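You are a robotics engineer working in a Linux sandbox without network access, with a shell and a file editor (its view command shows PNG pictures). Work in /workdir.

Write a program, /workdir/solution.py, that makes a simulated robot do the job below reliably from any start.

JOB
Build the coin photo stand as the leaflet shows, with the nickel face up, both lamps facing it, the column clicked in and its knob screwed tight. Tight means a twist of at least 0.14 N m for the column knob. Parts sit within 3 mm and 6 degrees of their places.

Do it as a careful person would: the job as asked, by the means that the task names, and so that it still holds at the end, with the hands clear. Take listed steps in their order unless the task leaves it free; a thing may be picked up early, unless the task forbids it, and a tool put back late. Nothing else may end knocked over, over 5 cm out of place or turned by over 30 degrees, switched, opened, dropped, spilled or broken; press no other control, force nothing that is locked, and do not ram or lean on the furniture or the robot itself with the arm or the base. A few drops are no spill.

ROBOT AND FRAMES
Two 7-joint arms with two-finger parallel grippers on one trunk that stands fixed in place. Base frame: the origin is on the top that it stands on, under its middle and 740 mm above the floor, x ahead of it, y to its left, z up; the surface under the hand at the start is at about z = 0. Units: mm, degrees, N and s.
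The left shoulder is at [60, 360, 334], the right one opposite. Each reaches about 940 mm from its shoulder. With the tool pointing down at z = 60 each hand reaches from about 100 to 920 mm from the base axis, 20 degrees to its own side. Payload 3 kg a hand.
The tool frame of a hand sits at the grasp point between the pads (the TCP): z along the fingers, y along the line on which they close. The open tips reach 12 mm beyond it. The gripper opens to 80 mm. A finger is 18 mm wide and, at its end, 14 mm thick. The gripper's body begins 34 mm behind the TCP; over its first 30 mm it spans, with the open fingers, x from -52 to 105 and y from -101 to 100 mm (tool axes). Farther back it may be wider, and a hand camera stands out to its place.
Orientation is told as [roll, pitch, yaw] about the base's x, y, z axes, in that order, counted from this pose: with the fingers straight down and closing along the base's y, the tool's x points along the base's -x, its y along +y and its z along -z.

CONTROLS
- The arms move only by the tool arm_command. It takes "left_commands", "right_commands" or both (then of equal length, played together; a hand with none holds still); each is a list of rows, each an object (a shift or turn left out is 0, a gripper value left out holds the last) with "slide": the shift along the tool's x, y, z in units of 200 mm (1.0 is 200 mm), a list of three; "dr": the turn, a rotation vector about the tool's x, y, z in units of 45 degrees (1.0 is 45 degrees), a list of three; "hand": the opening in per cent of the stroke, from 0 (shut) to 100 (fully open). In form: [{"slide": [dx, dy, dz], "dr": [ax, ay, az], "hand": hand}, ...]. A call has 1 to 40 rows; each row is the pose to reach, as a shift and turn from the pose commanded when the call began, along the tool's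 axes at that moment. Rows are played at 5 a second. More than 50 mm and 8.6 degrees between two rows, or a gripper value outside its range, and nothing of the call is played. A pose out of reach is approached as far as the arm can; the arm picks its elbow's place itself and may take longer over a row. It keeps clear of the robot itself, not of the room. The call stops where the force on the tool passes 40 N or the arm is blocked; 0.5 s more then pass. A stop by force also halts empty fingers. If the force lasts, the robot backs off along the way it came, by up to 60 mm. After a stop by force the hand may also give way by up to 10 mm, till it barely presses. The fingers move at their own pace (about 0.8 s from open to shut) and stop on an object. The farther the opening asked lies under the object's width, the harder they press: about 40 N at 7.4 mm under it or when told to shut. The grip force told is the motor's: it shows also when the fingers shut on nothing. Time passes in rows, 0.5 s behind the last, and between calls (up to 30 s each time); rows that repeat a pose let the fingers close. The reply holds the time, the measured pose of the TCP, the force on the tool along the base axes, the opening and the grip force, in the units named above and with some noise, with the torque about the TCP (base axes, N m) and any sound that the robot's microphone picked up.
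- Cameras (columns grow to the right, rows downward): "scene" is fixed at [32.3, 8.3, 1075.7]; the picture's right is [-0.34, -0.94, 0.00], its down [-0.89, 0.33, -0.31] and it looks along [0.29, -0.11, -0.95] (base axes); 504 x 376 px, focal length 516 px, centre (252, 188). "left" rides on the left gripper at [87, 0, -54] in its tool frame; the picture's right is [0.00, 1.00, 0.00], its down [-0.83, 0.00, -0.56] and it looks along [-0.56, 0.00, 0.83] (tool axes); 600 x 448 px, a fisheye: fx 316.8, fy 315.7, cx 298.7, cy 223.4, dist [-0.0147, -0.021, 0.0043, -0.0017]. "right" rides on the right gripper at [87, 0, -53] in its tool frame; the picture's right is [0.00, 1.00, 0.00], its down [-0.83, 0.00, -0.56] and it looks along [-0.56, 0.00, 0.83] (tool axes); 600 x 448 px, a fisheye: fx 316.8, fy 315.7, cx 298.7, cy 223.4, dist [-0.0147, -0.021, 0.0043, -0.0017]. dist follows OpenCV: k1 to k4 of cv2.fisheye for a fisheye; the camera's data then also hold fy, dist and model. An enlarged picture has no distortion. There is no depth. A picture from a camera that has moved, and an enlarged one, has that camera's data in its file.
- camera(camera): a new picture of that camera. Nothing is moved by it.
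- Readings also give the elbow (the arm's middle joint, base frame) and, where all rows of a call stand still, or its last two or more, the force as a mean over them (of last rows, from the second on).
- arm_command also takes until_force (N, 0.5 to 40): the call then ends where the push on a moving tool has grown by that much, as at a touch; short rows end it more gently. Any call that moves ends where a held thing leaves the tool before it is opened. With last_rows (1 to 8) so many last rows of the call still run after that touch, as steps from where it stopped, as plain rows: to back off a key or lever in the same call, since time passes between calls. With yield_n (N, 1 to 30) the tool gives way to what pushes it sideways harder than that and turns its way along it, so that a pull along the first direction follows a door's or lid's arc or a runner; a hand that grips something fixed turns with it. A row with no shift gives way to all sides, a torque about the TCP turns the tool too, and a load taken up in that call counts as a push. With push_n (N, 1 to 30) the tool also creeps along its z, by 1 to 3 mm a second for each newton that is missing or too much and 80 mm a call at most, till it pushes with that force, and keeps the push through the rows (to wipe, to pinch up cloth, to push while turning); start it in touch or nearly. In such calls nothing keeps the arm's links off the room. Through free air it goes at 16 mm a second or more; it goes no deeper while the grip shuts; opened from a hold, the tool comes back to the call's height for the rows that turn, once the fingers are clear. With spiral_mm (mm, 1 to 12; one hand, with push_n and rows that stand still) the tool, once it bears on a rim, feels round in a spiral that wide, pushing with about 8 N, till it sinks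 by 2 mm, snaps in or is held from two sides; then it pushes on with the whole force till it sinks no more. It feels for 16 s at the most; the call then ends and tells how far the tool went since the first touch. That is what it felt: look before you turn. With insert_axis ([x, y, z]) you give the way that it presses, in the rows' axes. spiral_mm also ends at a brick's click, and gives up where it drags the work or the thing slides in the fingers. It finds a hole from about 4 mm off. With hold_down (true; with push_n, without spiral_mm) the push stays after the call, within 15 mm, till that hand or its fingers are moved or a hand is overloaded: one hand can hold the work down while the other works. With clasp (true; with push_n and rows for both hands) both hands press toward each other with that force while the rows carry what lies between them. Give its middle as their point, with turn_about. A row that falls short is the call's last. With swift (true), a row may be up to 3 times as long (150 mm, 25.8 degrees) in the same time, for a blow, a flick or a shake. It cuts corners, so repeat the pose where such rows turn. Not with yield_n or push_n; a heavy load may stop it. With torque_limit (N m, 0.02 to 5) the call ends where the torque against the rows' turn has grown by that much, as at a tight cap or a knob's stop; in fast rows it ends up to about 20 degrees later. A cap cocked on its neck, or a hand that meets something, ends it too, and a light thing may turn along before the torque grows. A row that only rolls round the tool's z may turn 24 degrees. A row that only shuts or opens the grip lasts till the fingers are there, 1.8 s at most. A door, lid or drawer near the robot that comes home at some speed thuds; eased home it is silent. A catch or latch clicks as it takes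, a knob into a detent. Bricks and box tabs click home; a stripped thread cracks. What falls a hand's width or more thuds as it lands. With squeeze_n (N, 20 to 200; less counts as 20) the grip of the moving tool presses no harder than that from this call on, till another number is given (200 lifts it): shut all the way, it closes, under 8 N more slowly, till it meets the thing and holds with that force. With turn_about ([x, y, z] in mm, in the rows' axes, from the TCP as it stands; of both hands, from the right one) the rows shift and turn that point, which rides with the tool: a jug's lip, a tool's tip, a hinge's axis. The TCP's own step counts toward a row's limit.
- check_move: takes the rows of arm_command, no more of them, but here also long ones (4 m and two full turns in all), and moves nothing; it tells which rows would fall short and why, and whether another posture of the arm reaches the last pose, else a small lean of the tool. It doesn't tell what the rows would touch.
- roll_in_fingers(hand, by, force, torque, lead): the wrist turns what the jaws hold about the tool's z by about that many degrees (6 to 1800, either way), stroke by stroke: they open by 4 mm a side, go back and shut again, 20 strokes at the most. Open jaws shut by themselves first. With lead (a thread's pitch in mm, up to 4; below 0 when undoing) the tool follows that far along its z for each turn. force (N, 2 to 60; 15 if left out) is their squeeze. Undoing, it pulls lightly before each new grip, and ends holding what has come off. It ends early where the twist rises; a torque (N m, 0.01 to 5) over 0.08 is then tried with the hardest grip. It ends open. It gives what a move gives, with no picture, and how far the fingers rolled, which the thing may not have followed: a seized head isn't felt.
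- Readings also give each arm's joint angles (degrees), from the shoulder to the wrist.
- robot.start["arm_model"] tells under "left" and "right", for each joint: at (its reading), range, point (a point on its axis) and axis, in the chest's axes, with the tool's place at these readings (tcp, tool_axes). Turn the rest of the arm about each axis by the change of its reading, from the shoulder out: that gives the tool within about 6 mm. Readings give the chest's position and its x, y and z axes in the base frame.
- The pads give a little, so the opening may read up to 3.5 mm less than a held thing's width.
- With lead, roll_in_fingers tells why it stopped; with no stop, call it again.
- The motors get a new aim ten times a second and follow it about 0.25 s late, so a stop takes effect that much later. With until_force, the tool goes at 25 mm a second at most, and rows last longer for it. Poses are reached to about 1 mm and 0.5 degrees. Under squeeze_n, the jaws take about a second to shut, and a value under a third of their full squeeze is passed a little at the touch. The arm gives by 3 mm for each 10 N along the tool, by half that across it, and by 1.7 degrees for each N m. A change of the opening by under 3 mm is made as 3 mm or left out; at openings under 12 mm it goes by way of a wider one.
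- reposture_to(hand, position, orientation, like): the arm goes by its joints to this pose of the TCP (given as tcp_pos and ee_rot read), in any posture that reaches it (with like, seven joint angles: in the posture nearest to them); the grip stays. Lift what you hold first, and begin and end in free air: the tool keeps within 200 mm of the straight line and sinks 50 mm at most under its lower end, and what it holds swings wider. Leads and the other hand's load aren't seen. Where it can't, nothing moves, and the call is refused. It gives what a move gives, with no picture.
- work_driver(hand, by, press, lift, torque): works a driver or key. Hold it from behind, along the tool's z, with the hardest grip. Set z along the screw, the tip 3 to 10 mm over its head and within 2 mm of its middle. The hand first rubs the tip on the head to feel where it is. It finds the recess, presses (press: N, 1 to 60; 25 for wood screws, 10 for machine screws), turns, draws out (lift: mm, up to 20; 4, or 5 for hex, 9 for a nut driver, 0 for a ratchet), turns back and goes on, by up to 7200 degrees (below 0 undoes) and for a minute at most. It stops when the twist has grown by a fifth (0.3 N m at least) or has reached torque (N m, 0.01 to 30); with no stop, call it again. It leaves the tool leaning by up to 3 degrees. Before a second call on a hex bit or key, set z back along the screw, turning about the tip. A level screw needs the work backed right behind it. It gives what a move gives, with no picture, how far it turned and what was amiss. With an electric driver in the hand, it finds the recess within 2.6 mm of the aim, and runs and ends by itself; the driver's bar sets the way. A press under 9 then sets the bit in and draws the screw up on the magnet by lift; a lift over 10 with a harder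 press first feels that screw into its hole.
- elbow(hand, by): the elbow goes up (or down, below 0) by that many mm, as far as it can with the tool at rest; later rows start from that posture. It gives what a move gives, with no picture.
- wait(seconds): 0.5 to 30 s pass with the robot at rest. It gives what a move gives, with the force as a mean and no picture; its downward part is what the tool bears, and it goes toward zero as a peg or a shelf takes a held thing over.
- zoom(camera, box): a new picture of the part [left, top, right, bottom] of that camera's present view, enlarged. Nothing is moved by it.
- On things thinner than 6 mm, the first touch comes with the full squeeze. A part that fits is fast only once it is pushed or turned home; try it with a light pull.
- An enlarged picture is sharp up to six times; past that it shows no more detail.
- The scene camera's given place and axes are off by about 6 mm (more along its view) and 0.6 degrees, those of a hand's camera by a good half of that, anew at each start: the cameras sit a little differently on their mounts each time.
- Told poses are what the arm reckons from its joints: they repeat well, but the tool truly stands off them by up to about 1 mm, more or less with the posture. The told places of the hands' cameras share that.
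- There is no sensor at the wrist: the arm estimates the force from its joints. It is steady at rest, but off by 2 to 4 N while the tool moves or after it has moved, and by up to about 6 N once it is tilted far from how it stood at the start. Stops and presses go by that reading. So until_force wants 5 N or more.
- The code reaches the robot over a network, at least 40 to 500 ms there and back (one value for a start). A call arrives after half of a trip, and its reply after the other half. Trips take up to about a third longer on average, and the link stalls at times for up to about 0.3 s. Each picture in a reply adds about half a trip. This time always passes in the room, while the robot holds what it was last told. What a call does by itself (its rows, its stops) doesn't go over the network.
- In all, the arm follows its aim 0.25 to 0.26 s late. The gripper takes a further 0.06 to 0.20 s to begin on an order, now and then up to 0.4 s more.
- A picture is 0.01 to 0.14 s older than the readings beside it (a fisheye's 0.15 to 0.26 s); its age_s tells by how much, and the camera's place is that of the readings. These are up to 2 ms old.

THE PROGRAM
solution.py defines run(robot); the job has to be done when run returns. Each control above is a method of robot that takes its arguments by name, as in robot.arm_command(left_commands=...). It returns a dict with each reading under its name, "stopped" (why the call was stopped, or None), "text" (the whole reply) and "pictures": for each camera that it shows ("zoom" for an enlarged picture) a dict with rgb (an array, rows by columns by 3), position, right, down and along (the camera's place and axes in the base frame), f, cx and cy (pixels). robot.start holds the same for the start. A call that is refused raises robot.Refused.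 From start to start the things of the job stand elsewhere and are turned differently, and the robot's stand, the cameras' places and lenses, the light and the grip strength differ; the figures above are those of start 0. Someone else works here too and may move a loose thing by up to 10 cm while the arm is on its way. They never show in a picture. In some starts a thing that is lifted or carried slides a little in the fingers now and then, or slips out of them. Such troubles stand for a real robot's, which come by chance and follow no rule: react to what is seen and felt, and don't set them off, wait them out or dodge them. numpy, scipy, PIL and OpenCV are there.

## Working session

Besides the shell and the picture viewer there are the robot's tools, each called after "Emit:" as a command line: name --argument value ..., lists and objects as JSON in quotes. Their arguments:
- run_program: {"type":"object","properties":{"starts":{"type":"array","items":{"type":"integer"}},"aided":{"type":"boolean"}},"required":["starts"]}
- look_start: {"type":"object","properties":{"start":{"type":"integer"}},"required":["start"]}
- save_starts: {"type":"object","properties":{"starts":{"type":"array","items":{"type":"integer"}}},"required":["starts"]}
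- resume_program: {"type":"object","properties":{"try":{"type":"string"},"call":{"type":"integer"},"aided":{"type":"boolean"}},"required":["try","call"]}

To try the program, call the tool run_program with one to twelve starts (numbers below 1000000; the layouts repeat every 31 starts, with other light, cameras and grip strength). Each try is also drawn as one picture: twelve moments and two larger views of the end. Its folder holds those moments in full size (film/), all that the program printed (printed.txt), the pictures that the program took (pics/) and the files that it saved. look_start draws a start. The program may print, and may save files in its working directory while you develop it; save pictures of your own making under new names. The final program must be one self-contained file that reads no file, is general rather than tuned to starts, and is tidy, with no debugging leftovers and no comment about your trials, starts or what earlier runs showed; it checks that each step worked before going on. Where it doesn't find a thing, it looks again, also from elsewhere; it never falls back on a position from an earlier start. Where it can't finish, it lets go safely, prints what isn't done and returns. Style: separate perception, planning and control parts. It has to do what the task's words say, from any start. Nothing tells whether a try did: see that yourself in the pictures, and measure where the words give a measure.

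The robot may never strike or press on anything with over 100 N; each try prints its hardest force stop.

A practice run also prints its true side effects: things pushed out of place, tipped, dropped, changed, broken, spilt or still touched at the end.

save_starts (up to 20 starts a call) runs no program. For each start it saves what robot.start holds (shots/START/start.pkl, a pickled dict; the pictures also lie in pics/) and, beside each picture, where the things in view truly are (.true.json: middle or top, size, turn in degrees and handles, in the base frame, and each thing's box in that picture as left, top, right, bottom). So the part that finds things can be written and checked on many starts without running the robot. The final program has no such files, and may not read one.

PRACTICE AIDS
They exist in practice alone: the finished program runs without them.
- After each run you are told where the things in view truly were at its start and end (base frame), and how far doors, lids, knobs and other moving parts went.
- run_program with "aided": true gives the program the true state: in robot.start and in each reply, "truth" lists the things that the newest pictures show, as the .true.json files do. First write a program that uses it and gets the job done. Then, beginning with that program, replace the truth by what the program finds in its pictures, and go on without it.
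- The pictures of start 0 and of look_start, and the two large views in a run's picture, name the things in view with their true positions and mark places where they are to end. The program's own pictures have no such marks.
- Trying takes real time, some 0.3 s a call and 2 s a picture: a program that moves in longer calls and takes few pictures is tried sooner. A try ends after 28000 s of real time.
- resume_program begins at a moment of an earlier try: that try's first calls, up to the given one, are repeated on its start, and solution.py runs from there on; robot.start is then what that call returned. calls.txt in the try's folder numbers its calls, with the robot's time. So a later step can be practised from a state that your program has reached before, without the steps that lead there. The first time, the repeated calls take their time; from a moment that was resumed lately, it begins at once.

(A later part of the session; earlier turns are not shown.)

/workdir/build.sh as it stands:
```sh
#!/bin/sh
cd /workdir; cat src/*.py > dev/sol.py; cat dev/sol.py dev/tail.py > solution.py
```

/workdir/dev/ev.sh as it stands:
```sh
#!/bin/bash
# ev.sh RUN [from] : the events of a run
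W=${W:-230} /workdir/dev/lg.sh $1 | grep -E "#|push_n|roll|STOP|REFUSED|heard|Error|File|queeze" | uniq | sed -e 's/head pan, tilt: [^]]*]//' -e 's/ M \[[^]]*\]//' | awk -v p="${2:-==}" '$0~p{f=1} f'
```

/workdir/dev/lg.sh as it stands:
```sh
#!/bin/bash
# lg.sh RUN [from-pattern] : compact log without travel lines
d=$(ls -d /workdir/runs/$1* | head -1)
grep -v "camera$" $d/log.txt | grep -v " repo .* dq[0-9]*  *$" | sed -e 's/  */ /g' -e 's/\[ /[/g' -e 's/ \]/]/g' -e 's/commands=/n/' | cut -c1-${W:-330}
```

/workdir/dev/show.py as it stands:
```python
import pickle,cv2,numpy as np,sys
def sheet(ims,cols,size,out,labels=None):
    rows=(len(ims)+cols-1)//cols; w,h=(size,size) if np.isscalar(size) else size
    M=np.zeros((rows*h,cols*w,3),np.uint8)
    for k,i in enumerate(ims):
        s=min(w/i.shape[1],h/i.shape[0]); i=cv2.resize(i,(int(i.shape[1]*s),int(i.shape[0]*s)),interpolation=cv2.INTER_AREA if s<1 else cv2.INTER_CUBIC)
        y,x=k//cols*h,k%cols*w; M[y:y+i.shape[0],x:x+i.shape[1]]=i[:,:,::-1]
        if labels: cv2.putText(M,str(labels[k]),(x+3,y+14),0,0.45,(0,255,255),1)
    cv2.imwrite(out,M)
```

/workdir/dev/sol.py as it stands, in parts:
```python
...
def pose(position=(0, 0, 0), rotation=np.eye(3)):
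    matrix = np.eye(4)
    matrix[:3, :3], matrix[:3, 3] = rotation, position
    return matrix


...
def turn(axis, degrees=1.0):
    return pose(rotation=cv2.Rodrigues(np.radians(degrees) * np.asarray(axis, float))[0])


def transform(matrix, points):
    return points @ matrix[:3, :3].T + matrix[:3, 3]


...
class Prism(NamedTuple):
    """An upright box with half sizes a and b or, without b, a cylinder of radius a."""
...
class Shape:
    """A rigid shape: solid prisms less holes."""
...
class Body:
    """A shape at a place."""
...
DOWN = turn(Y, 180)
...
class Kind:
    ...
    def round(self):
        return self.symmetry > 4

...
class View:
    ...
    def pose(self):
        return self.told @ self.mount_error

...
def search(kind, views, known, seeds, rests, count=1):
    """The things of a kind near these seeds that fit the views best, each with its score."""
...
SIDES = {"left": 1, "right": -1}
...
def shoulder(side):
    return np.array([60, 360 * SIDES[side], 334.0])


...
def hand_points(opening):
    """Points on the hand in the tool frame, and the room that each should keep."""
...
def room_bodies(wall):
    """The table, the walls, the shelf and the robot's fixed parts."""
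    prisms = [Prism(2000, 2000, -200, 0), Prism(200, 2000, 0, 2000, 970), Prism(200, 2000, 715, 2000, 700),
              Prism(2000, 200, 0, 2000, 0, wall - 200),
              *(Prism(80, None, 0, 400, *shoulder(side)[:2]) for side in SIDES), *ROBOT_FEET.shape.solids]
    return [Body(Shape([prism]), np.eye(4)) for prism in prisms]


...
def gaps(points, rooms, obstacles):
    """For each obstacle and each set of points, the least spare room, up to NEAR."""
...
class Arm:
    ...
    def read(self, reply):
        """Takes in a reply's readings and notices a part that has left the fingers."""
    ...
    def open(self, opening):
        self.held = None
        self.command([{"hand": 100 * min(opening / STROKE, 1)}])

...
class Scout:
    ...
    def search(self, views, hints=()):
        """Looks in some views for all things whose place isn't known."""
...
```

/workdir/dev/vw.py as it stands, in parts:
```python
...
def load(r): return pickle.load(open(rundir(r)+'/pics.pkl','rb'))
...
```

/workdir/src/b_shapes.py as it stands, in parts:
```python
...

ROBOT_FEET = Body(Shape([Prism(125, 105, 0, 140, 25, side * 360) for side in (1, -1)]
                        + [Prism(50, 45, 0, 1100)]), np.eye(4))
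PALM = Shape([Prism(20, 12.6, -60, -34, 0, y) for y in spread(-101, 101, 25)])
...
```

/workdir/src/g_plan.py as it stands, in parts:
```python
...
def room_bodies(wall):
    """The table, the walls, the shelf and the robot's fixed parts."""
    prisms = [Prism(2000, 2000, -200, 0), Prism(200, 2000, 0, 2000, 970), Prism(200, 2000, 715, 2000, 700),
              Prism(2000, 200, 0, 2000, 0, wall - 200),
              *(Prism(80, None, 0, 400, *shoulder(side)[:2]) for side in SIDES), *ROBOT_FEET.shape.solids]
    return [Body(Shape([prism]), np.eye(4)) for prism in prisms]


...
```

```bash
cd /workdir/dev && export OMP_NUM_THREADS=1 && cat > pr.py <<'E'
from common import *
import re
o=pickle.load(open('../runs/019_start8/probe.pkl','rb'))
c=np.array([60,-360,22.])
rows=[]
for side,yaw,tilt,ang,r0,t,q in o:
    m=re.search(r"short: row 3 \(row 3: the arm would meet the robot's body; short by ([\d.]+) mm and ([\d.]+) deg",t)
    if not m: continue
    d=np.array([np.cos(np.radians(ang)),np.sin(np.radians(ang)),0]); r=60+float(m.group(1))
    T=pose(c+r*d)@turn(Z,yaw)@DOWN@turn(Y,tilt)
    rows.append((side,yaw,tilt,ang,r,T))
pickle.dump(rows,open('bound.pkl','wb'))
for side in ('left','right'):
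  for tilt in (0,20,-20,40,-40):
    print(side,'tilt',tilt)
    for ang in sorted({r[3] for r in rows if r[0]==side}):
        print('  ang',ang,{r[1]:round(r[4]) for r in rows if r[0]==side and r[2]==tilt and r[3]==ang})
E
python3 pr.py
```

```text
left tilt 0
  ang -30 {}
  ang -10 {-90: 202, -60: 170, -30: 206, 0: 210, 90: 203, 120: 182}
  ang 10 {-180: 157, -150: 158, -120: 178, -90: 205, -60: 201, -30: 177, 0: 213, 30: 206, 90: 206, 120: 201, 150: 168}
  ang 30 {-180: 157, -150: 157, -120: 157, -90: 194, -60: 209, -30: 192, 0: 196, 30: 215, 90: 195, 120: 206, 150: 194}
  ang 50 {-180: 184, -150: 160, -120: 158, -90: 156, -60: 201, -30: 206, 0: 178, 30: 208, 60: 215, 90: 177, 120: 203, 150: 206}
  ang 70 {-180: 202, -150: 173, -120: 158, -90: 158, -60: 174, -30: 205, 0: 202, 30: 171, 60: 213, 90: 209, 120: 182, 150: 206}
  ang 90 {90: 212}
left tilt 20
  ang -30 {}
  ang -10 {30: 157, 60: 191, 90: 206, 120: 218, 150: 213}
  ang 10 {-180: 196, -120: 206, -90: 211, -60: 188, -30: 164, 0: 184, 30: 181, 60: 161, 90: 202, 120: 210, 150: 210}
  ang 30 {-180: 202, -150: 198, -120: 188, -90: 213, -60: 205, -30: 175, 0: 175, 30: 184, 90: 179, 120: 205, 150: 213}
  ang 50 {-180: 216, -120: 196, -90: 192, -60: 215, -30: 201, 0: 160, 30: 182, 60: 191, 90: 165, 120: 192, 150: 209}
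  ang 70 {-180: 210, -60: 202, -30: 212, 0: 192, 30: 161, 60: 184, 90: 182, 120: 156, 150: 201}
  ang 90 {-30: 209, 0: 205, 90: 182, 120: 174}
left tilt -20
  ang -30 {}
  ang -10 {-150: 142, -120: 191, -90: 209, -60: 203, -30: 222}
  ang 10 {-180: 139, -150: 140, -120: 160, -90: 201, -60: 213, -30: 191, 0: 230, 90: 206, 120: 189, 150: 140}
  ang 30 {-180: 142, -150: 139, -120: 142, -90: 178, -60: 205, -30: 212, 0: 206, 90: 213, 120: 206, 150: 175}
  ang 50 {-180: 160, -150: 142, -120: 140, -90: 140, -60: 191, -30: 212, 0: 205, 90: 212, 120: 212, 150: 202}
  ang 70 {-180: 192, -150: 142, -120: 140, -90: 140, -60: 156, -30: 199, 0: 215, 120: 215, 150: 208}
  ang 90 {-180: 203, 150: 210}
left tilt 40
  ang -30 {90: 219}
  ang -10 {30: 139, 60: 180, 90: 206, 120: 232}
  ang 10 {0: 147, 30: 147, 60: 144, 90: 195, 120: 215, 150: 239}
  ang 30 {-90: 229, -60: 202, -30: 160, 0: 147, 30: 147, 60: 146, 90: 163, 120: 203, 150: 223}
  ang 50 {-60: 222, -30: 194, 0: 143, 30: 149, 60: 149, 90: 144, 120: 178, 150: 209}
  ang 70 {-60: 229, -30: 210, 0: 181, 30: 142, 60: 147, 90: 149, 120: 140}
  ang 90 {-30: 227, 0: 202}
left tilt -40
  ang -30 {-120: 199}
  ang -10 {-150: 133, -120: 178, -90: 209, -60: 226}
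  ang 10 {-180: 116, -150: 119, -120: 144, -90: 194, -60: 222, -30: 220}
  ang 30 {-180: 122, -150: 116, -120: 123, -90: 163, -60: 203, -30: 230, 90: 223, 120: 203, 150: 161}
  ang 50 {-180: 143, -150: 120, -120: 118, -90: 132, -60: 178, 90: 240, 120: 216, 150: 195}
  ang 70 {-180: 180, -150: 133, -120: 118, -90: 119, -60: 140, 120: 234, 150: 209}
  ang 90 {-180: 202, 150: 222}
right tilt 0
  ang -35 {-180: 163, -150: 253, -120: 199, -90: 179, 0: 173, 90: 175, 120: 152, 150: 183}
  ang 0 {-180: 154, -150: 161, -120: 194, -90: 203, -60: 190, -30: 196, 30: 189, 150: 156}
  ang 35 {-180: 156, -150: 174, -120: 159, -90: 189, -60: 206, -30: 199, 0: 187, 30: 214, 60: 202, 90: 186, 120: 209, 150: 198}
  ang 70 {-180: 202, -150: 160, -90: 159, -60: 183, -30: 206, 0: 203, 30: 173, 60: 214, 90: 209, 120: 175, 150: 206}
right tilt 20
  ang -35 {-180: 243, -150: 271, -120: 196, -60: 173, -30: 177, 60: 203, 90: 199, 150: 267}
  ang 0 {-180: 211, -150: 251, -120: 210, -90: 203, -30: 175, 0: 181, 30: 170, 60: 189, 90: 204, 120: 209, 150: 187}
  ang 35 {-150: 206, -120: 199, -90: 214, -60: 206, 30: 184, 60: 194, 120: 204, 150: 214}
  ang 70 {-180: 214, -150: 194, -90: 196, -60: 216, -30: 209, 60: 184, 90: 197, 150: 200}
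right tilt -20
  ang -35 {-180: 192, -150: 254, -90: 207, -60: 217, -30: 224, 0: 183, 30: 209, 60: 196}
  ang 0 {-90: 203, -60: 210, -30: 209, 0: 229, 30: 197, 60: 211, 90: 203}
  ang 35 {-60: 204, -30: 212, 0: 209, 30: 232, 60: 217, 90: 210, 120: 209}
  ang 70 {-30: 201, 60: 230, 90: 223, 120: 203, 150: 213}
right tilt 40
  ang -35 {-120: 190, -90: 137, -60: 141, -30: 140, 0: 136, 30: 169, 60: 200, 90: 223, 150: 349}
  ang 0 {-120: 219, -90: 200, -60: 154, -30: 144, 0: 144, 30: 143, 60: 163, 90: 201, 120: 227}
  ang 35 {-120: 243, -90: 227, -60: 206, -30: 169, 0: 146, 30: 147, 60: 147, 90: 153, 120: 200, 150: 227}
  ang 70 {-60: 234, -30: 209, 0: 180, 30: 142, 60: 149, 90: 149, 120: 149, 150: 323}
right tilt -40
  ang -35 {-150: 197, -120: 200, -90: 227, -60: 266, -30: 349, 0: 214, 30: 217, 60: 190, 90: 137, 120: 113}
  ang 0 {-120: 164, -90: 203, -60: 266, -30: 346, 30: 230, 60: 226, 90: 200, 120: 154, 150: 119}
  ang 35 {-60: 200, -30: 253, 0: 253, 90: 231, 120: 206, 150: 170}
  ang 70 {-180: 180, 120: 230, 150: 211}
```

```bash
cd /workdir/dev && export OMP_NUM_THREADS=1 && cat > pr2.py <<'E'
from common import *
rows=pickle.load(open('bound.pkl','rb'))
P,R=hand_points(40)
out=[]
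for side,yaw,tilt,ang,r,T in rows:
    if side!='left': continue
    Q=transform(T,P); rad=np.hypot(Q[:,0]-60,Q[:,1]+360)-R
    i=rad.argmin()
    old=gaps(Q[None],R,room_bodies(-900)[4:]).min()
    out.append((rad[i],old,tilt,(yaw-ang+180)%360-180,ang,Q[i,2],*P[i]))
out=np.array(out)
for t in (0,20,-20,40,-40):
    s=out[out[:,2]==t]; s=s[np.argsort(s[:,3])]
    print(t); 
    for a in sorted(set(s[:,3])):
        u=s[s[:,3]==a]; print('  ',a,u[:,0].round(),'old',u[:,1].round(),u[0,5:].round())
E
python3 pr2.py
```

```text
0
   -180.0 [103.] old [-10.] [ 122.  -46.    0. -100.]
   -170.0 [104.] old [-26.] [ 182.  -45.   -8. -160.]
   -160.0 [104. 104.] old [-11. -15.] [ 122.  -43.  -16. -100.]
   -150.0 [98.] old [-30.] [ 122.  -30.  -77. -100.]
   -140.0 [82.] old [-26.] [ 122.  -30. -101. -100.]
   -130.0 [84. 80.] old [-25. -26.] [ 122.  -30. -101. -100.]
   -120.0 [87.] old [-31.] [ 122.  -30. -101. -100.]
   -110.0 [88.] old [-36.] [ 122.  -30. -101. -100.]
   -100.0 [93. 93.] old [  3. -23.] [ 122.  -30. -101. -100.]
   -90.0 [100.] old [-19.] [ 112.    0. -101.  -90.]
   -80.0 [90. 94.] old [ -0. -33.] [ 122.   30. -101. -100.]
   -70.0 [88. 89.] old [ -3. -24.] [ 122.   30. -101. -100.]
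   -60.0 [85.] old [-8.] [ 122.   30. -101. -100.]
   -50.0 [84. 76.] old [-14. -33.] [ 122.   30. -101. -100.]
   -40.0 [91. 86.] old [-30. -28.] [106. 112. -18. -84.]
   -30.0 [91.] old [-33.] [106. 112. -18. -84.]
   -20.0 [89. 91.] old [ -1. -25.] [106. 112. -18. -84.]
   -10.0 [92. 92.] old [-19.  -0.] [106. 112. -18. -84.]
   0.0 [95. 92.] old [-18. -13.] [ 96. 112.  -8. -74.]
   10.0 [89. 94.] old [ -3. -31.] [106. 112.  18. -84.]
   20.0 [89. 92.] old [ -1. -29.] [106. 112.  18. -84.]
   40.0 [91.] old [-13.] [106. 112.  18. -84.]
   50.0 [87.] old [-18.] [ 122.   30.  101. -100.]
   60.0 [88.] old [-30.] [ 122.   30.  101. -100.]
   70.0 [90.] old [-34.] [ 122.   30.  101. -100.]
   80.0 [94. 94.] old [  4. -22.] [ 122.   30.  101. -100.]
   90.0 [97.] old [-22.] [112.   0. 101. -90.]
   100.0 [94. 91.] old [-33.   1.] [ 82. -30. 101. -60.]
   110.0 [89. 88.] old [-24.  -3.] [ 82. -30. 101. -60.]
   120.0 [87.] old [-6.] [ 122.  -30.  101. -100.]
   130.0 [89. 87.] old [-10. -21.] [ 122.  -30.  101. -100.]
   140.0 [95. 91.] old [-26.  -9.] [ 122.  -30.  101. -100.]
   150.0 [98.] old [-8.] [ 122.  -30.   77. -100.]
   160.0 [106.] old [-25.] [ 182.  -43.   16. -160.]
   170.0 [104. 103.] old [-16.  11.] [ 182.  -45.    8. -160.]
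20
   -180.0 [92.] old [-11.] [ 157.  -46.    0. -160.]
   -170.0 [91.] old [-20.] [ 157.  -45.   -8. -160.]
   -150.0 [77.] old [-33.] [ 148.  -30.  -92. -145.]
   -140.0 [68.] old [-32.] [ 148.  -30.  -92. -145.]
   -130.0 [74. 78.] old [-28. -14.] [ 148.  -30.  -92. -145.]
   -120.0 [82. 86.] old [-23. -15.] [ 106.  -30. -101. -100.]
   -110.0 [94.] old [-27.] [ 106.  -30. -101. -100.]
   -100.0 [ 99. 100.] old [  9. -29.] [  71.  -22. -101.  -60.]
   -90.0 [96. 96.] old [-12.  -9.] [  86.   22. -101.  -60.]
   -80.0 [93.] old [-26.] [  89.   30. -101.  -60.]
   -70.0 [90. 87.] old [-34.  -4.] [  89.   30. -101.  -60.]
   -60.0 [86.] old [-9.] [  89.   30. -101.  -60.]
   -50.0 [90.] old [-8.] [  89.   30. -101.  -60.]
   -40.0 [86. 84.] old [-24. -23.] [101. 112. -18. -43.]
   -30.0 [84.] old [-37.] [101. 112. -18. -43.]
   -20.0 [84.] old [-34.] [101. 112. -18. -43.]
   -10.0 [84. 84.] old [ -7. -28.] [101. 112. -18. -43.]
   0.0 [86. 84.] old [-26. -22.] [101. 112.  -8. -43.]
   10.0 [91.] old [-36.] [101. 112.  18. -43.]
   20.0 [83. 84.] old [ -7. -33.] [101. 112.  18. -43.]
   30.0 [84.] old [-26.] [101. 112.  18. -43.]
   40.0 [87. 80.] old [-10. -31.] [101. 112.  18. -43.]
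   50.0 [86. 90.] old [-29. -31.] [ 89.  30. 101. -60.]
   60.0 [90.] old [-31.] [ 89.  30. 101. -60.]
   70.0 [89. 90.] old [ -1. -23.] [ 89.  30. 101. -60.]
   80.0 [94. 93.] old [ -0. -15.] [ 89.  30. 101. -60.]
   90.0 [96.] old [-26.] [ 86.  22. 101. -60.]
   100.0 [94. 97.] old [  4. -28.] [107.   0. 101. -90.]
   110.0 [89. 89.] old [-10. -17.] [ 106.  -30.  101. -100.]
   120.0 [86.] old [-18.] [ 106.  -30.  101. -100.]
   130.0 [90. 88.] old [ -2. -25.] [ 148.  -30.   92. -145.]
   140.0 [86.] old [1.] [ 148.  -30.   92. -145.]
   150.0 [90.] old [-11.] [ 148.  -30.   92. -145.]
   160.0 [111.] old [2.] [ 159.  -40.   22. -160.]
   170.0 [91.] old [3.] [ 157.  -45.    8. -160.]
-20
   -180.0 [122.] old [-7.] [ 132.  -46.    0. -100.]
   -170.0 [122.] old [-13.] [ 89. -30. -31. -60.]
   -160.0 [116. 116.] old [-13.  10.] [ 89. -30. -46. -60.]
   -150.0 [107.] old [-20.] [ 89. -30. -77. -60.]
   -140.0 [93. 92.] old [-15. -14.] [ 89. -30. -92. -60.]
   -130.0 [90. 86.] old [-32. -24.] [  89.  -30. -101.  -60.]
   -120.0 [89.] old [-32.] [  89.  -30. -101.  -60.]
   -110.0 [89. 89.] old [-24.  -1.] [  89.  -30. -101.  -60.]
   -100.0 [91. 93.] old [-17.  -1.] [  89.  -30. -101.  -60.]
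   -90.0 [96.] old [-26.] [  86.  -22. -101.  -60.]
   -80.0 [ 97. 100.] old [  7. -26.] [  71.   22. -101.  -60.]
   -70.0 [92. 94.] old [ -7. -12.] [ 106.   30. -101. -100.]
   -60.0 [85.] old [-19.] [ 106.   30. -101. -100.]
   -50.0 [75. 77.] old [-17. -32.] [ 148.   30.  -92. -145.]
   -40.0 [67.] old [-28.] [ 148.   30.  -92. -145.]
   -30.0 [88.] old [-28.] [ 63. 112. -18. -84.]
   -20.0 [86.] old [-4.] [ 63. 112. -18. -84.]
   -10.0 [87.] old [-5.] [ 63. 112. -18. -84.]
   40.0 [87.] old [-17.] [ 148.   30.   92. -145.]
   50.0 [87.] old [-15.] [ 148.   30.   92. -145.]
   60.0 [83. 86.] old [-22. -15.] [ 106.   30.  101. -100.]
   70.0 [91.] old [-29.] [ 106.   30.  101. -100.]
   80.0 [94. 96.] old [  4. -30.] [107.   0. 101. -90.]
   90.0 [97. 94.] old [-11. -11.] [ 86. -22. 101. -60.]
   100.0 [94.] old [-25.] [ 89. -30. 101. -60.]
   110.0 [90. 87.] old [-34.  -3.] [ 89. -30. 101. -60.]
   120.0 [86.] old [-4.] [ 89. -30. 101. -60.]
   130.0 [90.] old [-3.] [ 89. -30. 101. -60.]
   140.0 [93. 92.] old [-25. -17.] [ 89. -30.  92. -60.]
   150.0 [107.] old [16.] [ 89. -30.  77. -60.]
   160.0 [118.] old [-10.] [ 89. -30.  46. -60.]
   170.0 [121. 122.] old [ 25. -11.] [ 89. -30.  31. -60.]
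40
   -130.0 [81.] old [-34.] [ 114.  -30.  -92. -145.]
   -120.0 [93. 91.] old [ -1. -24.] [  79.  -30. -101. -100.]
   -110.0 [100.] old [-22.] [  79.  -19. -101.  -90.]
   -100.0 [98.] old [-29.] [  73.    7. -101.  -60.]
   -90.0 [94. 94.] old [ -3. -12.] [  87.   30. -101.  -60.]
   -80.0 [95.] old [-12.] [  87.   30. -101.  -60.]
   -70.0 [96.] old [-23.] [  61.   20. -101.  -34.]
   -60.0 [93.] old [-19.] [  61.   20. -101.  -34.]
   -50.0 [90.] old [-21.] [127. 112. -18. -43.]
   -40.0 [81.] old [-21.] [127. 112. -18. -43.]
   -30.0 [81.] old [-22.] [127. 112. -18. -43.]
   -20.0 [80.] old [-27.] [127. 112. -18. -43.]
   -10.0 [79. 79.] old [-11. -27.] [127. 112. -18. -43.]
   0.0 [81.] old [-24.] [127. 112.   8. -43.]
   10.0 [81.] old [-27.] [127. 112.  18. -43.]
   20.0 [78. 80.] old [-13. -24.] [127. 112.  18. -43.]
   30.0 [80.] old [-16.] [127. 112.  18. -43.]
   40.0 [78. 83.] old [-20. -23.] [127. 112.  18. -43.]
   50.0 [91. 87.] old [-28. -27.] [127. 112.  18. -43.]
   60.0 [95.] old [-18.] [ 61.  20. 101. -34.]
   70.0 [95. 93.] old [ -0. -15.] [ 61.  20. 101. -34.]
   80.0 [96.] old [-7.] [ 87.  30. 101. -60.]
   90.0 [95.] old [-26.] [ 87.  30. 101. -60.]
   100.0 [94. 97.] old [  4. -29.] [ 73.   7. 101. -60.]
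   110.0 [93.] old [-21.] [ 79. -19. 101. -90.]
   120.0 [83. 87.] old [ -9. -31.] [  79.  -30.  101. -100.]
   130.0 [84.] old [-7.] [ 114.  -30.   92. -145.]
   140.0 [83.] old [-9.] [ 114.  -30.   92. -145.]
-40
   -180.0 [103.] old [-19.] [19. -9. 20. 12.]
   -170.0 [102.] old [-17.] [ 19.  -9. -20.  12.]
   -160.0 [97. 97.] old [-10.  -8.] [ 19.  -9. -34.  12.]
   -150.0 [96.] old [-22.] [ 19.  -9. -34.  12.]
   -140.0 [101. 100.] old [ -5. -18.] [ 19.  -9. -34.  12.]
   -130.0 [98. 95.] old [-28. -20.] [  61.  -20. -101.  -34.]
   -120.0 [95.] old [-18.] [  61.  -20. -101.  -34.]
   -110.0 [93. 93.] old [ -2. -15.] [  61.  -20. -101.  -34.]
   -100.0 [95.] old [-8.] [  87.  -30. -101.  -60.]
   -90.0 [95. 91.] old [-26.  -5.] [  87.  -30. -101.  -60.]
   -80.0 [97.] old [7.] [  73.   -7. -101.  -60.]
   -70.0 [100.] old [-17.] [  79.   19. -101.  -90.]
   -60.0 [94.] old [-27.] [  79.   30. -101. -100.]
   -50.0 [78.] old [-13.] [ 114.   30.  -92. -145.]
   -40.0 [64.] old [-28.] [ 114.   30.  -92. -145.]
   40.0 [84.] old [-34.] [ 114.   30.   92. -145.]
   50.0 [86.] old [-34.] [ 114.   30.   92. -145.]
   60.0 [87. 86.] old [ -6. -29.] [  79.   30.  101. -100.]
   70.0 [94.] old [-27.] [ 79.  19. 101. -90.]
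   80.0 [97.] old [-29.] [ 73.  -7. 101. -60.]
   90.0 [94. 95.] old [-12.  -2.] [ 87. -30. 101. -60.]
   100.0 [96.] old [-11.] [ 87. -30. 101. -60.]
   110.0 [95.] old [-23.] [ 61. -20. 101. -34.]
   120.0 [94.] old [3.] [ 61. -20. 101. -34.]
   130.0 [97.] old [-13.] [ 61. -20. 101. -34.]
   140.0 [101.] old [-23.] [19. -9. 34. 12.]
   150.0 [95.] old [1.] [19. -9. 34. 12.]
   160.0 [98.] old [-16.] [19. -9. 34. 12.]
   170.0 [102. 100.] old [-20.  10.] [19. -9. 20. 12.]
```

```bash
cd /workdir && ls runs/017_start12 runs/017_start12/film | head -40; ls start0/pics; cat runs/017_start12/printed.txt | head; dev/ev.sh 017_start12 | cut -c1-200 | head -70
```

```text
runs/017_start12:
calls.txt
film
film.png
log.txt
pics
pics.pkl
printed.txt
solution.py
world.pkl

runs/017_start12/film:
00_0s.png
01_25s.png
02_84s.png
03_111s.png
04_160s.png
05_200s.png
06_277s.png
07_343s.png
08_476s.png
09_588s.png
10_853s.png
11_926s.png
000_left.json
000_left.png
000_right.json
000_right.png
000_scene.json
000_scene.png
The stand is built.
 # == coin stage 0
 # inspect 0.81 [-0.16 0.8 -0.31]
 # plan right 2.85 tilts 0.01 0.1 seat
 # inspect 0.81 [-0.11 -0.16 -0.16]
93 t157 arm_ r n4 queeze_n=40.0 [238.4 130.9 28.8] [-0. -0. -165.] w 47.1 g 28.5 F [3.4 -1.4 -0.4] 
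 # held 0.79 [0.12 0.28 -0.21 0.09 0.66 -0.]
 # base 0.72 [-0.26 -0.07 -0.46 0.07 0.05 -0.06]
 # held 0.74 [-0.19 -0.03 0.07 -0.07 0.26 0.]
 # base 0.78 [-0.14 -0.1 0.15 -0.04 0.09 -0.01]
 # miss [-0.54 0.31 -0.]
108 t173 arm_ r n9 il_force=9 [342.7 -54.5 38.9] [-0. -1. 102.] w 47.1 g 29.1 F [1.7 -0.2 2.2] STOP 
 # down [-0.2 -0.41 0.34 -0.15 0.16 0.]
 # seated 0.76 [-0.07 -0.06 -0.23 0.72 0.38 -0.]
 # == nickel capsule 0
 # inspect 0.83 [-0.26 1.53 0.01]
 # inspect 0.12 [-0.7 -0.51 0.54]
 # SETBACK the nickel capsule is not where it was
 # == nickel capsule 1
 # found nickel capsule 0.75 [285.67 337.84 5.63] [0.04 -0. 1.]
 # inspect 0.82 [0.67 0.8 -0.65]
 # plan right 4.37 tilts 0.0 0.14 seat
 # inspect 0.9 [0.31 -0.34 -0.25]
153 t235 arm_ r n4 queeze_n=25 [286.3 337.6 16.8] [0. 0. -120.] w 28.6 g 22.7 F [0.9 -0.5 -1.3] 
 # held 0.79 [-0.6 0.08 0.85 -0.09 -0.4 -0.]
 # base 0.71 [0.2 0.49 -0.14 0.08 -0.11 0.05]
 # held 0.81 [-0.38 -0.11 0.45 -0.08 -0.17 -0.]
 # base 0.74 [-0.06 0.24 -0.32 -0.01 -0. 0.03]
 # miss [-0.52 0.09 -0.]
169 t254 arm_ r n7 il_force=9 [342.5 -55. 50.9] [-0. 1. 12.] w 28.6 g 23.1 F [1.2 -0.9 1.7] STOP 
 # down [0.11 -0.52 -0.78 -0.24 0.12 -0.17]
 # seated 0.83 [-0.31 0.04 -0.49 -0.04 -0.68 -0.]
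 # == diffuser tube 0
 # inspect 0.93 [0.38 1.07 -0.24]
 # plan right 0.94 tilts 0.01 0.02 seat
 # inspect 0.87 [0.39 0.43 -0.36]
188 t274 arm_ r n4 queeze_n=20 [329.7 121.4 37.9] [-0. 0. 75.] w 55.4 g 16.7 F [3.6 -0.6 1.8] 
 # held 0.79 [-0.58 0.04 0.13 0.04 0.05 -0.]
 # base 0.73 [0.22 -0.66 0.55 -0. -0.03 0.02]
 # held 0.81 [-0.01 0.19 0.22 -0.04 0.07 -0.]
 # base 0.74 [0.03 0.11 0.05 0.02 -0.02 -0.01]
 # miss [0.37 0.37 -0.]
204 t292 arm_ r n2 il_force=11 [342.8 -54.9 53.8] [-0. 0. -168.] w 55.4 g 17.4 F [2.1 -1.6 -0.1] STOP 
 # down [-0.17 0.31 -0.69 -0.04 0.22 -0.29]
 # seated 0.76 [0.27 0.13 -0.37 0.07 0.13 0.]
 # == lamp 0
 # inspect 0.86 [-0.2 1.15 -0.11]
 # plan right 1.21 tilts 0.01 0.04 seat
 # inspect 0.88 [0.14 -0.08 -0.24]
223 t314 arm_ r n4 queeze_n=60 [307.6 219.1 65.2] [0. -0. -127.] w 16.1 g 29.0 F [1.6 -3.9 0.2] 
 # held 0.8 [-0.03 0.24 0.73 0. -0.55 -0.08]
 # base 0.65 [-0.29 0.45 -0.49 -0.01 0.03 0.04]
 # held 0.81 [-0.12 -0.27 -0.06 -0.06 0.08 -0.04]
 # base 0.65 [-0.01 0.17 0.05 -0. -0.01 -0.04]
 # miss [0.29 0.53 -0.]
240 t334 arm_ r n2 il_force=11 [346.5 11.4 67.3] [0. 0. -3.] w 16.1 g 29.0 F [0.4 -1.5 0.2] STOP 
 # down [-0.31 0.01 -0.3 0.04 0.18 0.02]
 # seated 0.8 [-0. -0.23 -0.19 0.04 0.26 -0.18]
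 # == lamp 0
 # inspect 0.69 [0.45 0.45 -0.16]
 # plan right 1.98 tilts 0.01 0.02 seat
 # inspect 0.84 [-0.52 0.81 0.25]
261 t359 arm_ r n4 queeze_n=60 [418.7 212.3 65.3] [-0. -0. 123.] w 36.1 g 28.7 F [2.4 -0.6 -0.7] 
 # held 0.84 [-0.21 0.15 0.41 -0.05 -0.66 0.06]
 # base 0.74 [0. -0.56 -0.09 0. 0.02 -0.18]
 # held 0.83 [0.1 0.09 0.04 0.01 0.22 0.02]
 # base 0.77 [0.14 -0.27 0. -0.01 -0.01 0.04]
 # miss [0.01 0.21 -0.]
278 t377 arm_ r n2 il_force=11 [338.8 -120.3 67.6] [-0. 0. 87.] w 35.9 g 29.1 F [0.9 0. 1.1] STOP 
 # down [0.48 0.32 -0.03 -0.16 -0.07 0.05]
 # seated 0.75 [0.1 0.08 -0.3 -0.24 0.2 0.21]
```

View /workdir/runs/017_start12/film.png

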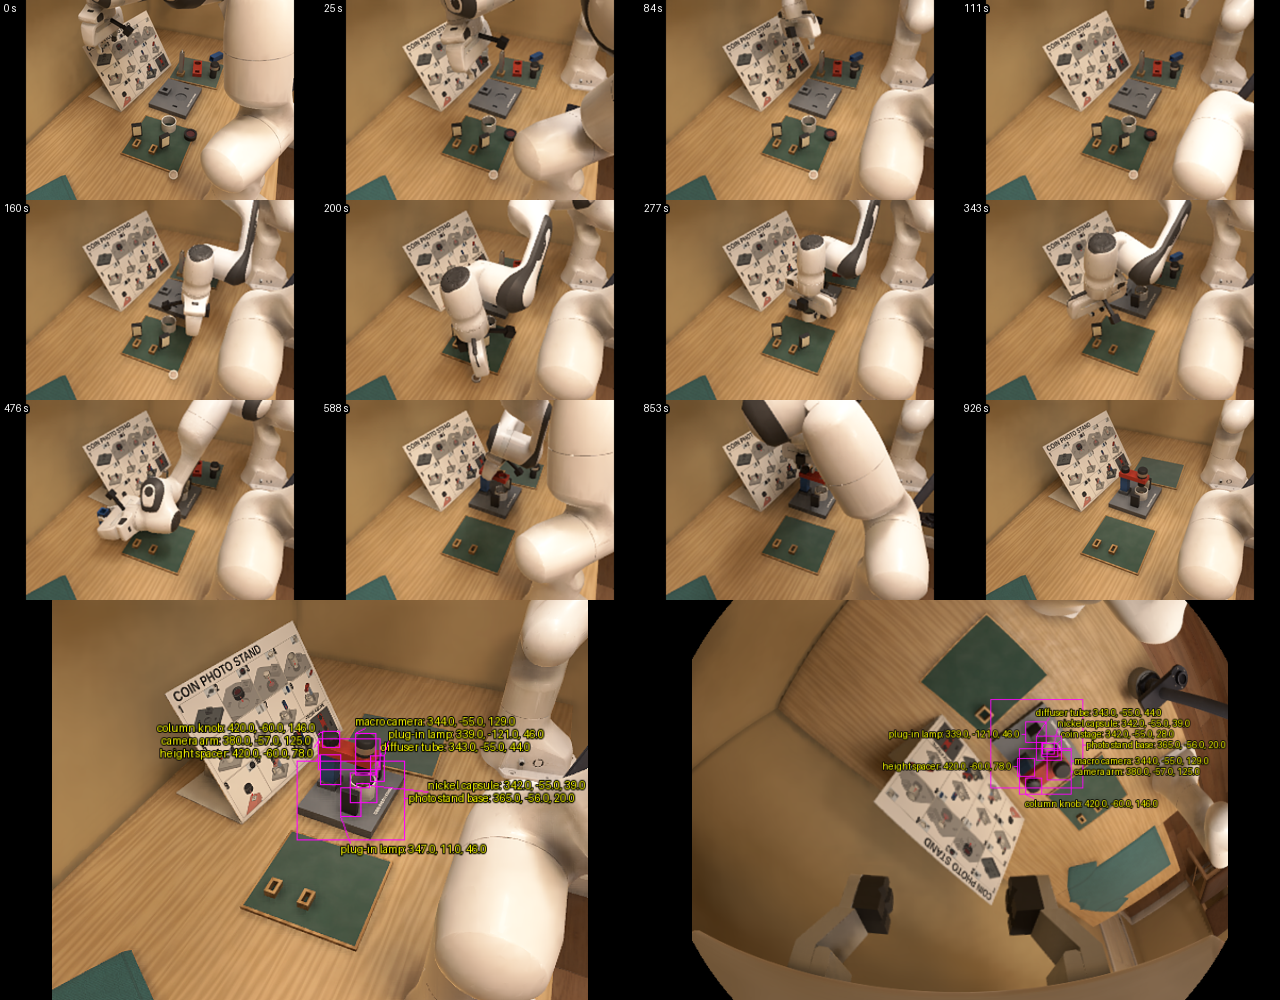

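```bash
cd /workdir && export OMP_NUM_THREADS=1 && python3 - <<'E'
import re
p='src/b_shapes.py'; s=open(p).read()
s=s.replace('''ROBOT_FEET = Body(Shape([Prism(125, 105, 0, 140, 25, side * 360) for side in (1, -1)]
                        + [Prism(50, 45, 0, 1100)]), np.eye(4))''','''ROBOT_FEET = Body(Shape([Prism(50, 45, 0, 1100), *(prism for y in (360, -360) for prism in (
    Prism(80, 98, 0, 150, -20, y), Prism(96, None, 0, 150, 60, y), Prism(80, None, 0, 400, 60, y)))]), np.eye(4))''')
open(p,'w').write(s)
p='src/g_plan.py'; s=open(p).read()
s=s.replace('''              Prism(2000, 200, 0, 2000, 0, wall - 200),
              *(Prism(80, None, 0, 400, *shoulder(side)[:2]) for side in SIDES), *ROBOT_FEET.shape.solids]''','''              Prism(2000, 200, 0, 2000, 0, wall - 200), *ROBOT_FEET.shape.solids]''')
open(p,'w').write(s)
E
./build.sh; cd dev; (python3 pl.py 9 13 5 0 1 2 > o1.txt 2>&1 &) ; timeout 550 python3 pl.py 12 4 6 3 8 10 > o2.txt 2>&1; sleep 20; cat o1.txt o2.txt
```

```text
9 8s stag r c3 t0/0 r212 1+1s | !!nickel capsule NONE [217. 382.   9.] [-0.4  0.   0.9] 3s | tube r c1 t0/0 r112 0+0s | lamp r c2 t0/0 r111 0+0s | lamp l c16 t60/30 r223 0+1s | colu l c2 t0/0 r122 0+0s | spac r c16 t15/75 r223 0+1s | arm l c3 t0/0 r211 0+1s | knob l c4 t0/0 r111 0+0s | came l c1 t0/0 r111 0+0s
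13 7s stag r c3 t0/0 r211 0+1s | !!nickel capsule NONE [306. 313.  13.] [ 0.1 -0.1  1. ] 2s | tube r c1 t0/0 r112 0+0s | lamp l c3 t0/0 r221 0+0s | lamp r c1 t0/0 r322 0+1s | colu l c2 t0/0 r222 0+1s | spac l c4 t0/0 r112 0+0s | arm l c3 t0/0 r112 0+0s | knob l c4 t0/0 r112 0+0s | came l c1 t0/0 r111 0+0s
5 16s stag r c3 t0/0 r212 0+1s | caps>[ 330. -220.] l c14 t15/15 r113 5+0s | caps l c4 t0/0 r113 0+0s | tube r c1 t0/0 r212 0+1s | lamp r c1 t0/0 r111 0+0s | lamp r c12 t30/30 r233 1+0s | colu l c1 t0/0 r221 0+1s | spac l c4 t0/0 r112 0+0s | arm l c3 t0/0 r112 0+0s | knob>[370. 220.] l c12 t15/15 r112 3+0s | knob r c3 t0/0 r212 0+1s | came r c11 t25/60 r213 1+0s
0 16s stag r c3 t0/0 r211 1+1s | caps r c8 t16/0 r132 1+0s | tube l c1 t0/0 r222 0+0s | lamp>[ 552. -249.] r c7 t0/0 r223 2+1s | lamp r c11 t60/30 r123 0+0s | lamp r c5 t0/0 r122 0+0s | colu l c1 t0/0 r212 0+1s | spac l c4 t0/0 r112 0+0s | arm l c2 t0/0 r112 0+0s | knob>[ 550. -280.] r c16 t60/60 r222 5+0s | knob r c3 t0/0 r113 0+0s | came l c5 t15/15 r311 1+1s
1 9s stag r c3 t0/0 r211 1+1s | caps r c5 t0/0 r112 1+0s | tube r c1 t0/0 r112 0+0s | lamp r c4 t15/15 r112 0+0s | lamp>[550. 320.] l c13 t45/45 r311 2+0s | lamp l c3 t0/0 r111 0+0s | colu r c2 t0/0 r212 0+0s | spac l c15 t15/75 r212 0+1s | arm l c3 t0/0 r112 0+0s | knob l c5 t0/0 r122 0+0s | came l c1 t0/0 r111 0+0s
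2 7s stag r c3 t0/0 r212 1+1s | caps r c6 t0/0 r132 1+0s | tube r c1 t0/0 r112 0+0s | lamp l c1 t0/0 r211 0+0s | lamp l c12 t60/30 r123 0+0s | colu r c2 t0/0 r212 0+0s | spac l c5 t0/0 r212 0+1s | arm l c3 t0/0 r112 0+0s | knob l c5 t0/0 r111 0+0s | came l c4 t0/0 r121 1+0s
12 18s stag r c3 t0/0 r222 1+1s | caps>[ 550. -440.] r c15 t26/45 r133 4+1s | caps r c4 t0/0 r213 0+0s | tube r c1 t0/0 r112 0+0s | lamp r c1 t0/0 r111 0+0s | lamp l c1 t0/0 r212 0+0s | colu l c1 t0/0 r121 0+0s | spac>[550. 240.] r c21 t15/75 r223 4+1s | spac l c3 t0/0 r312 0+0s | arm l c8 t15/15 r112 0+0s | knob>[550. 240.] l c10 t15/15 r132 2+0s | knob l c3 t0/0 r112 0+0s | came l c1 t0/0 r112 0+0s
4 7s stag l c3 t0/0 r211 1+0s | caps r c6 t0/0 r211 1+1s | tube l c1 t0/0 r212 0+0s | lamp l c15 t60/30 r113 0+0s | lamp l c1 t0/0 r111 0+0s | colu l c3 t0/0 r121 0+0s | spac l c4 t0/0 r112 0+0s | !!camera arm NONE [ 206. -337.   15.] [-0.2 -0.   1. ] 1s | knob r c7 t0/0 r212 0+0s | came r c5 t15/15 r122 1+0s
6 10s stag l c3 t0/0 r211 1+0s | caps r c10 t31/0 r232 1+1s | tube l c1 t0/0 r212 0+0s | !!lamp NONE [517. 130.  18.] [ 1.  0. -0.] 0s | lamp r c2 t0/0 r211 0+0s | colu l c4 t15/15 r511 0+1s | spac r c15 t15/75 r212 0+0s | arm l c4 t0/0 r323 0+1s | !!knob NONE [ 211. -481.   13.] [0.4 0.1 0.9] 2s | came r c6 t15/15 r222 1+0s
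3 18s stag l c3 t0/0 r211 1+0s | caps r c7 t0/0 r222 1+1s | tube l c1 t0/0 r312 0+0s | lamp>[370. 300.] l c12 t15/75 r123 5+0s | lamp r c2 t0/0 r211 0+0s | lamp l c6 t15/15 r222 0+0s | colu l c3 t0/0 r112 0+0s | spac r c10 t30/30 r212 1+0s | arm l c3 t0/0 r312 0+1s | knob>[450. -80.] r c12 t15/15 r223 3+1s | knob l c4 t0/0 r223 0+1s | came r c10 t25/60 r213 1+0s
8 6s stag r c3 t0/0 r223 0+1s | caps r c6 t0/0 r123 1+0s | tube r c1 t0/0 r112 0+0s | lamp r c1 t0/0 r112 0+0s | lamp l c15 t30/30 r112 0+0s | colu l c1 t0/0 r121 0+0s | spac l c6 t0/0 r122 1+0s | arm l c2 t0/0 r112 0+0s | knob l c4 t0/0 r121 0+0s | came l c2 t0/0 r112 0+0s
10 18s stag l c4 t0/0 r221 1+0s | caps l c8 t0/0 r121 1+0s | tube l c1 t0/0 r122 0+0s | lamp>[ 450. -100.] r c15 t15/75 r223 4+1s | lamp l c1 t0/0 r322 0+1s | lamp r c7 t0/0 r312 0+0s | colu l c4 t15/15 r311 0+1s | spac r c16 t15/75 r223 0+0s | arm l c5 t0/0 r412 0+1s | knob>[ 450. -100.] r c12 t15/15 r223 3+0s | knob l c3 t0/0 r223 0+1s | came r c8 t15/15 r222 3+0s
```

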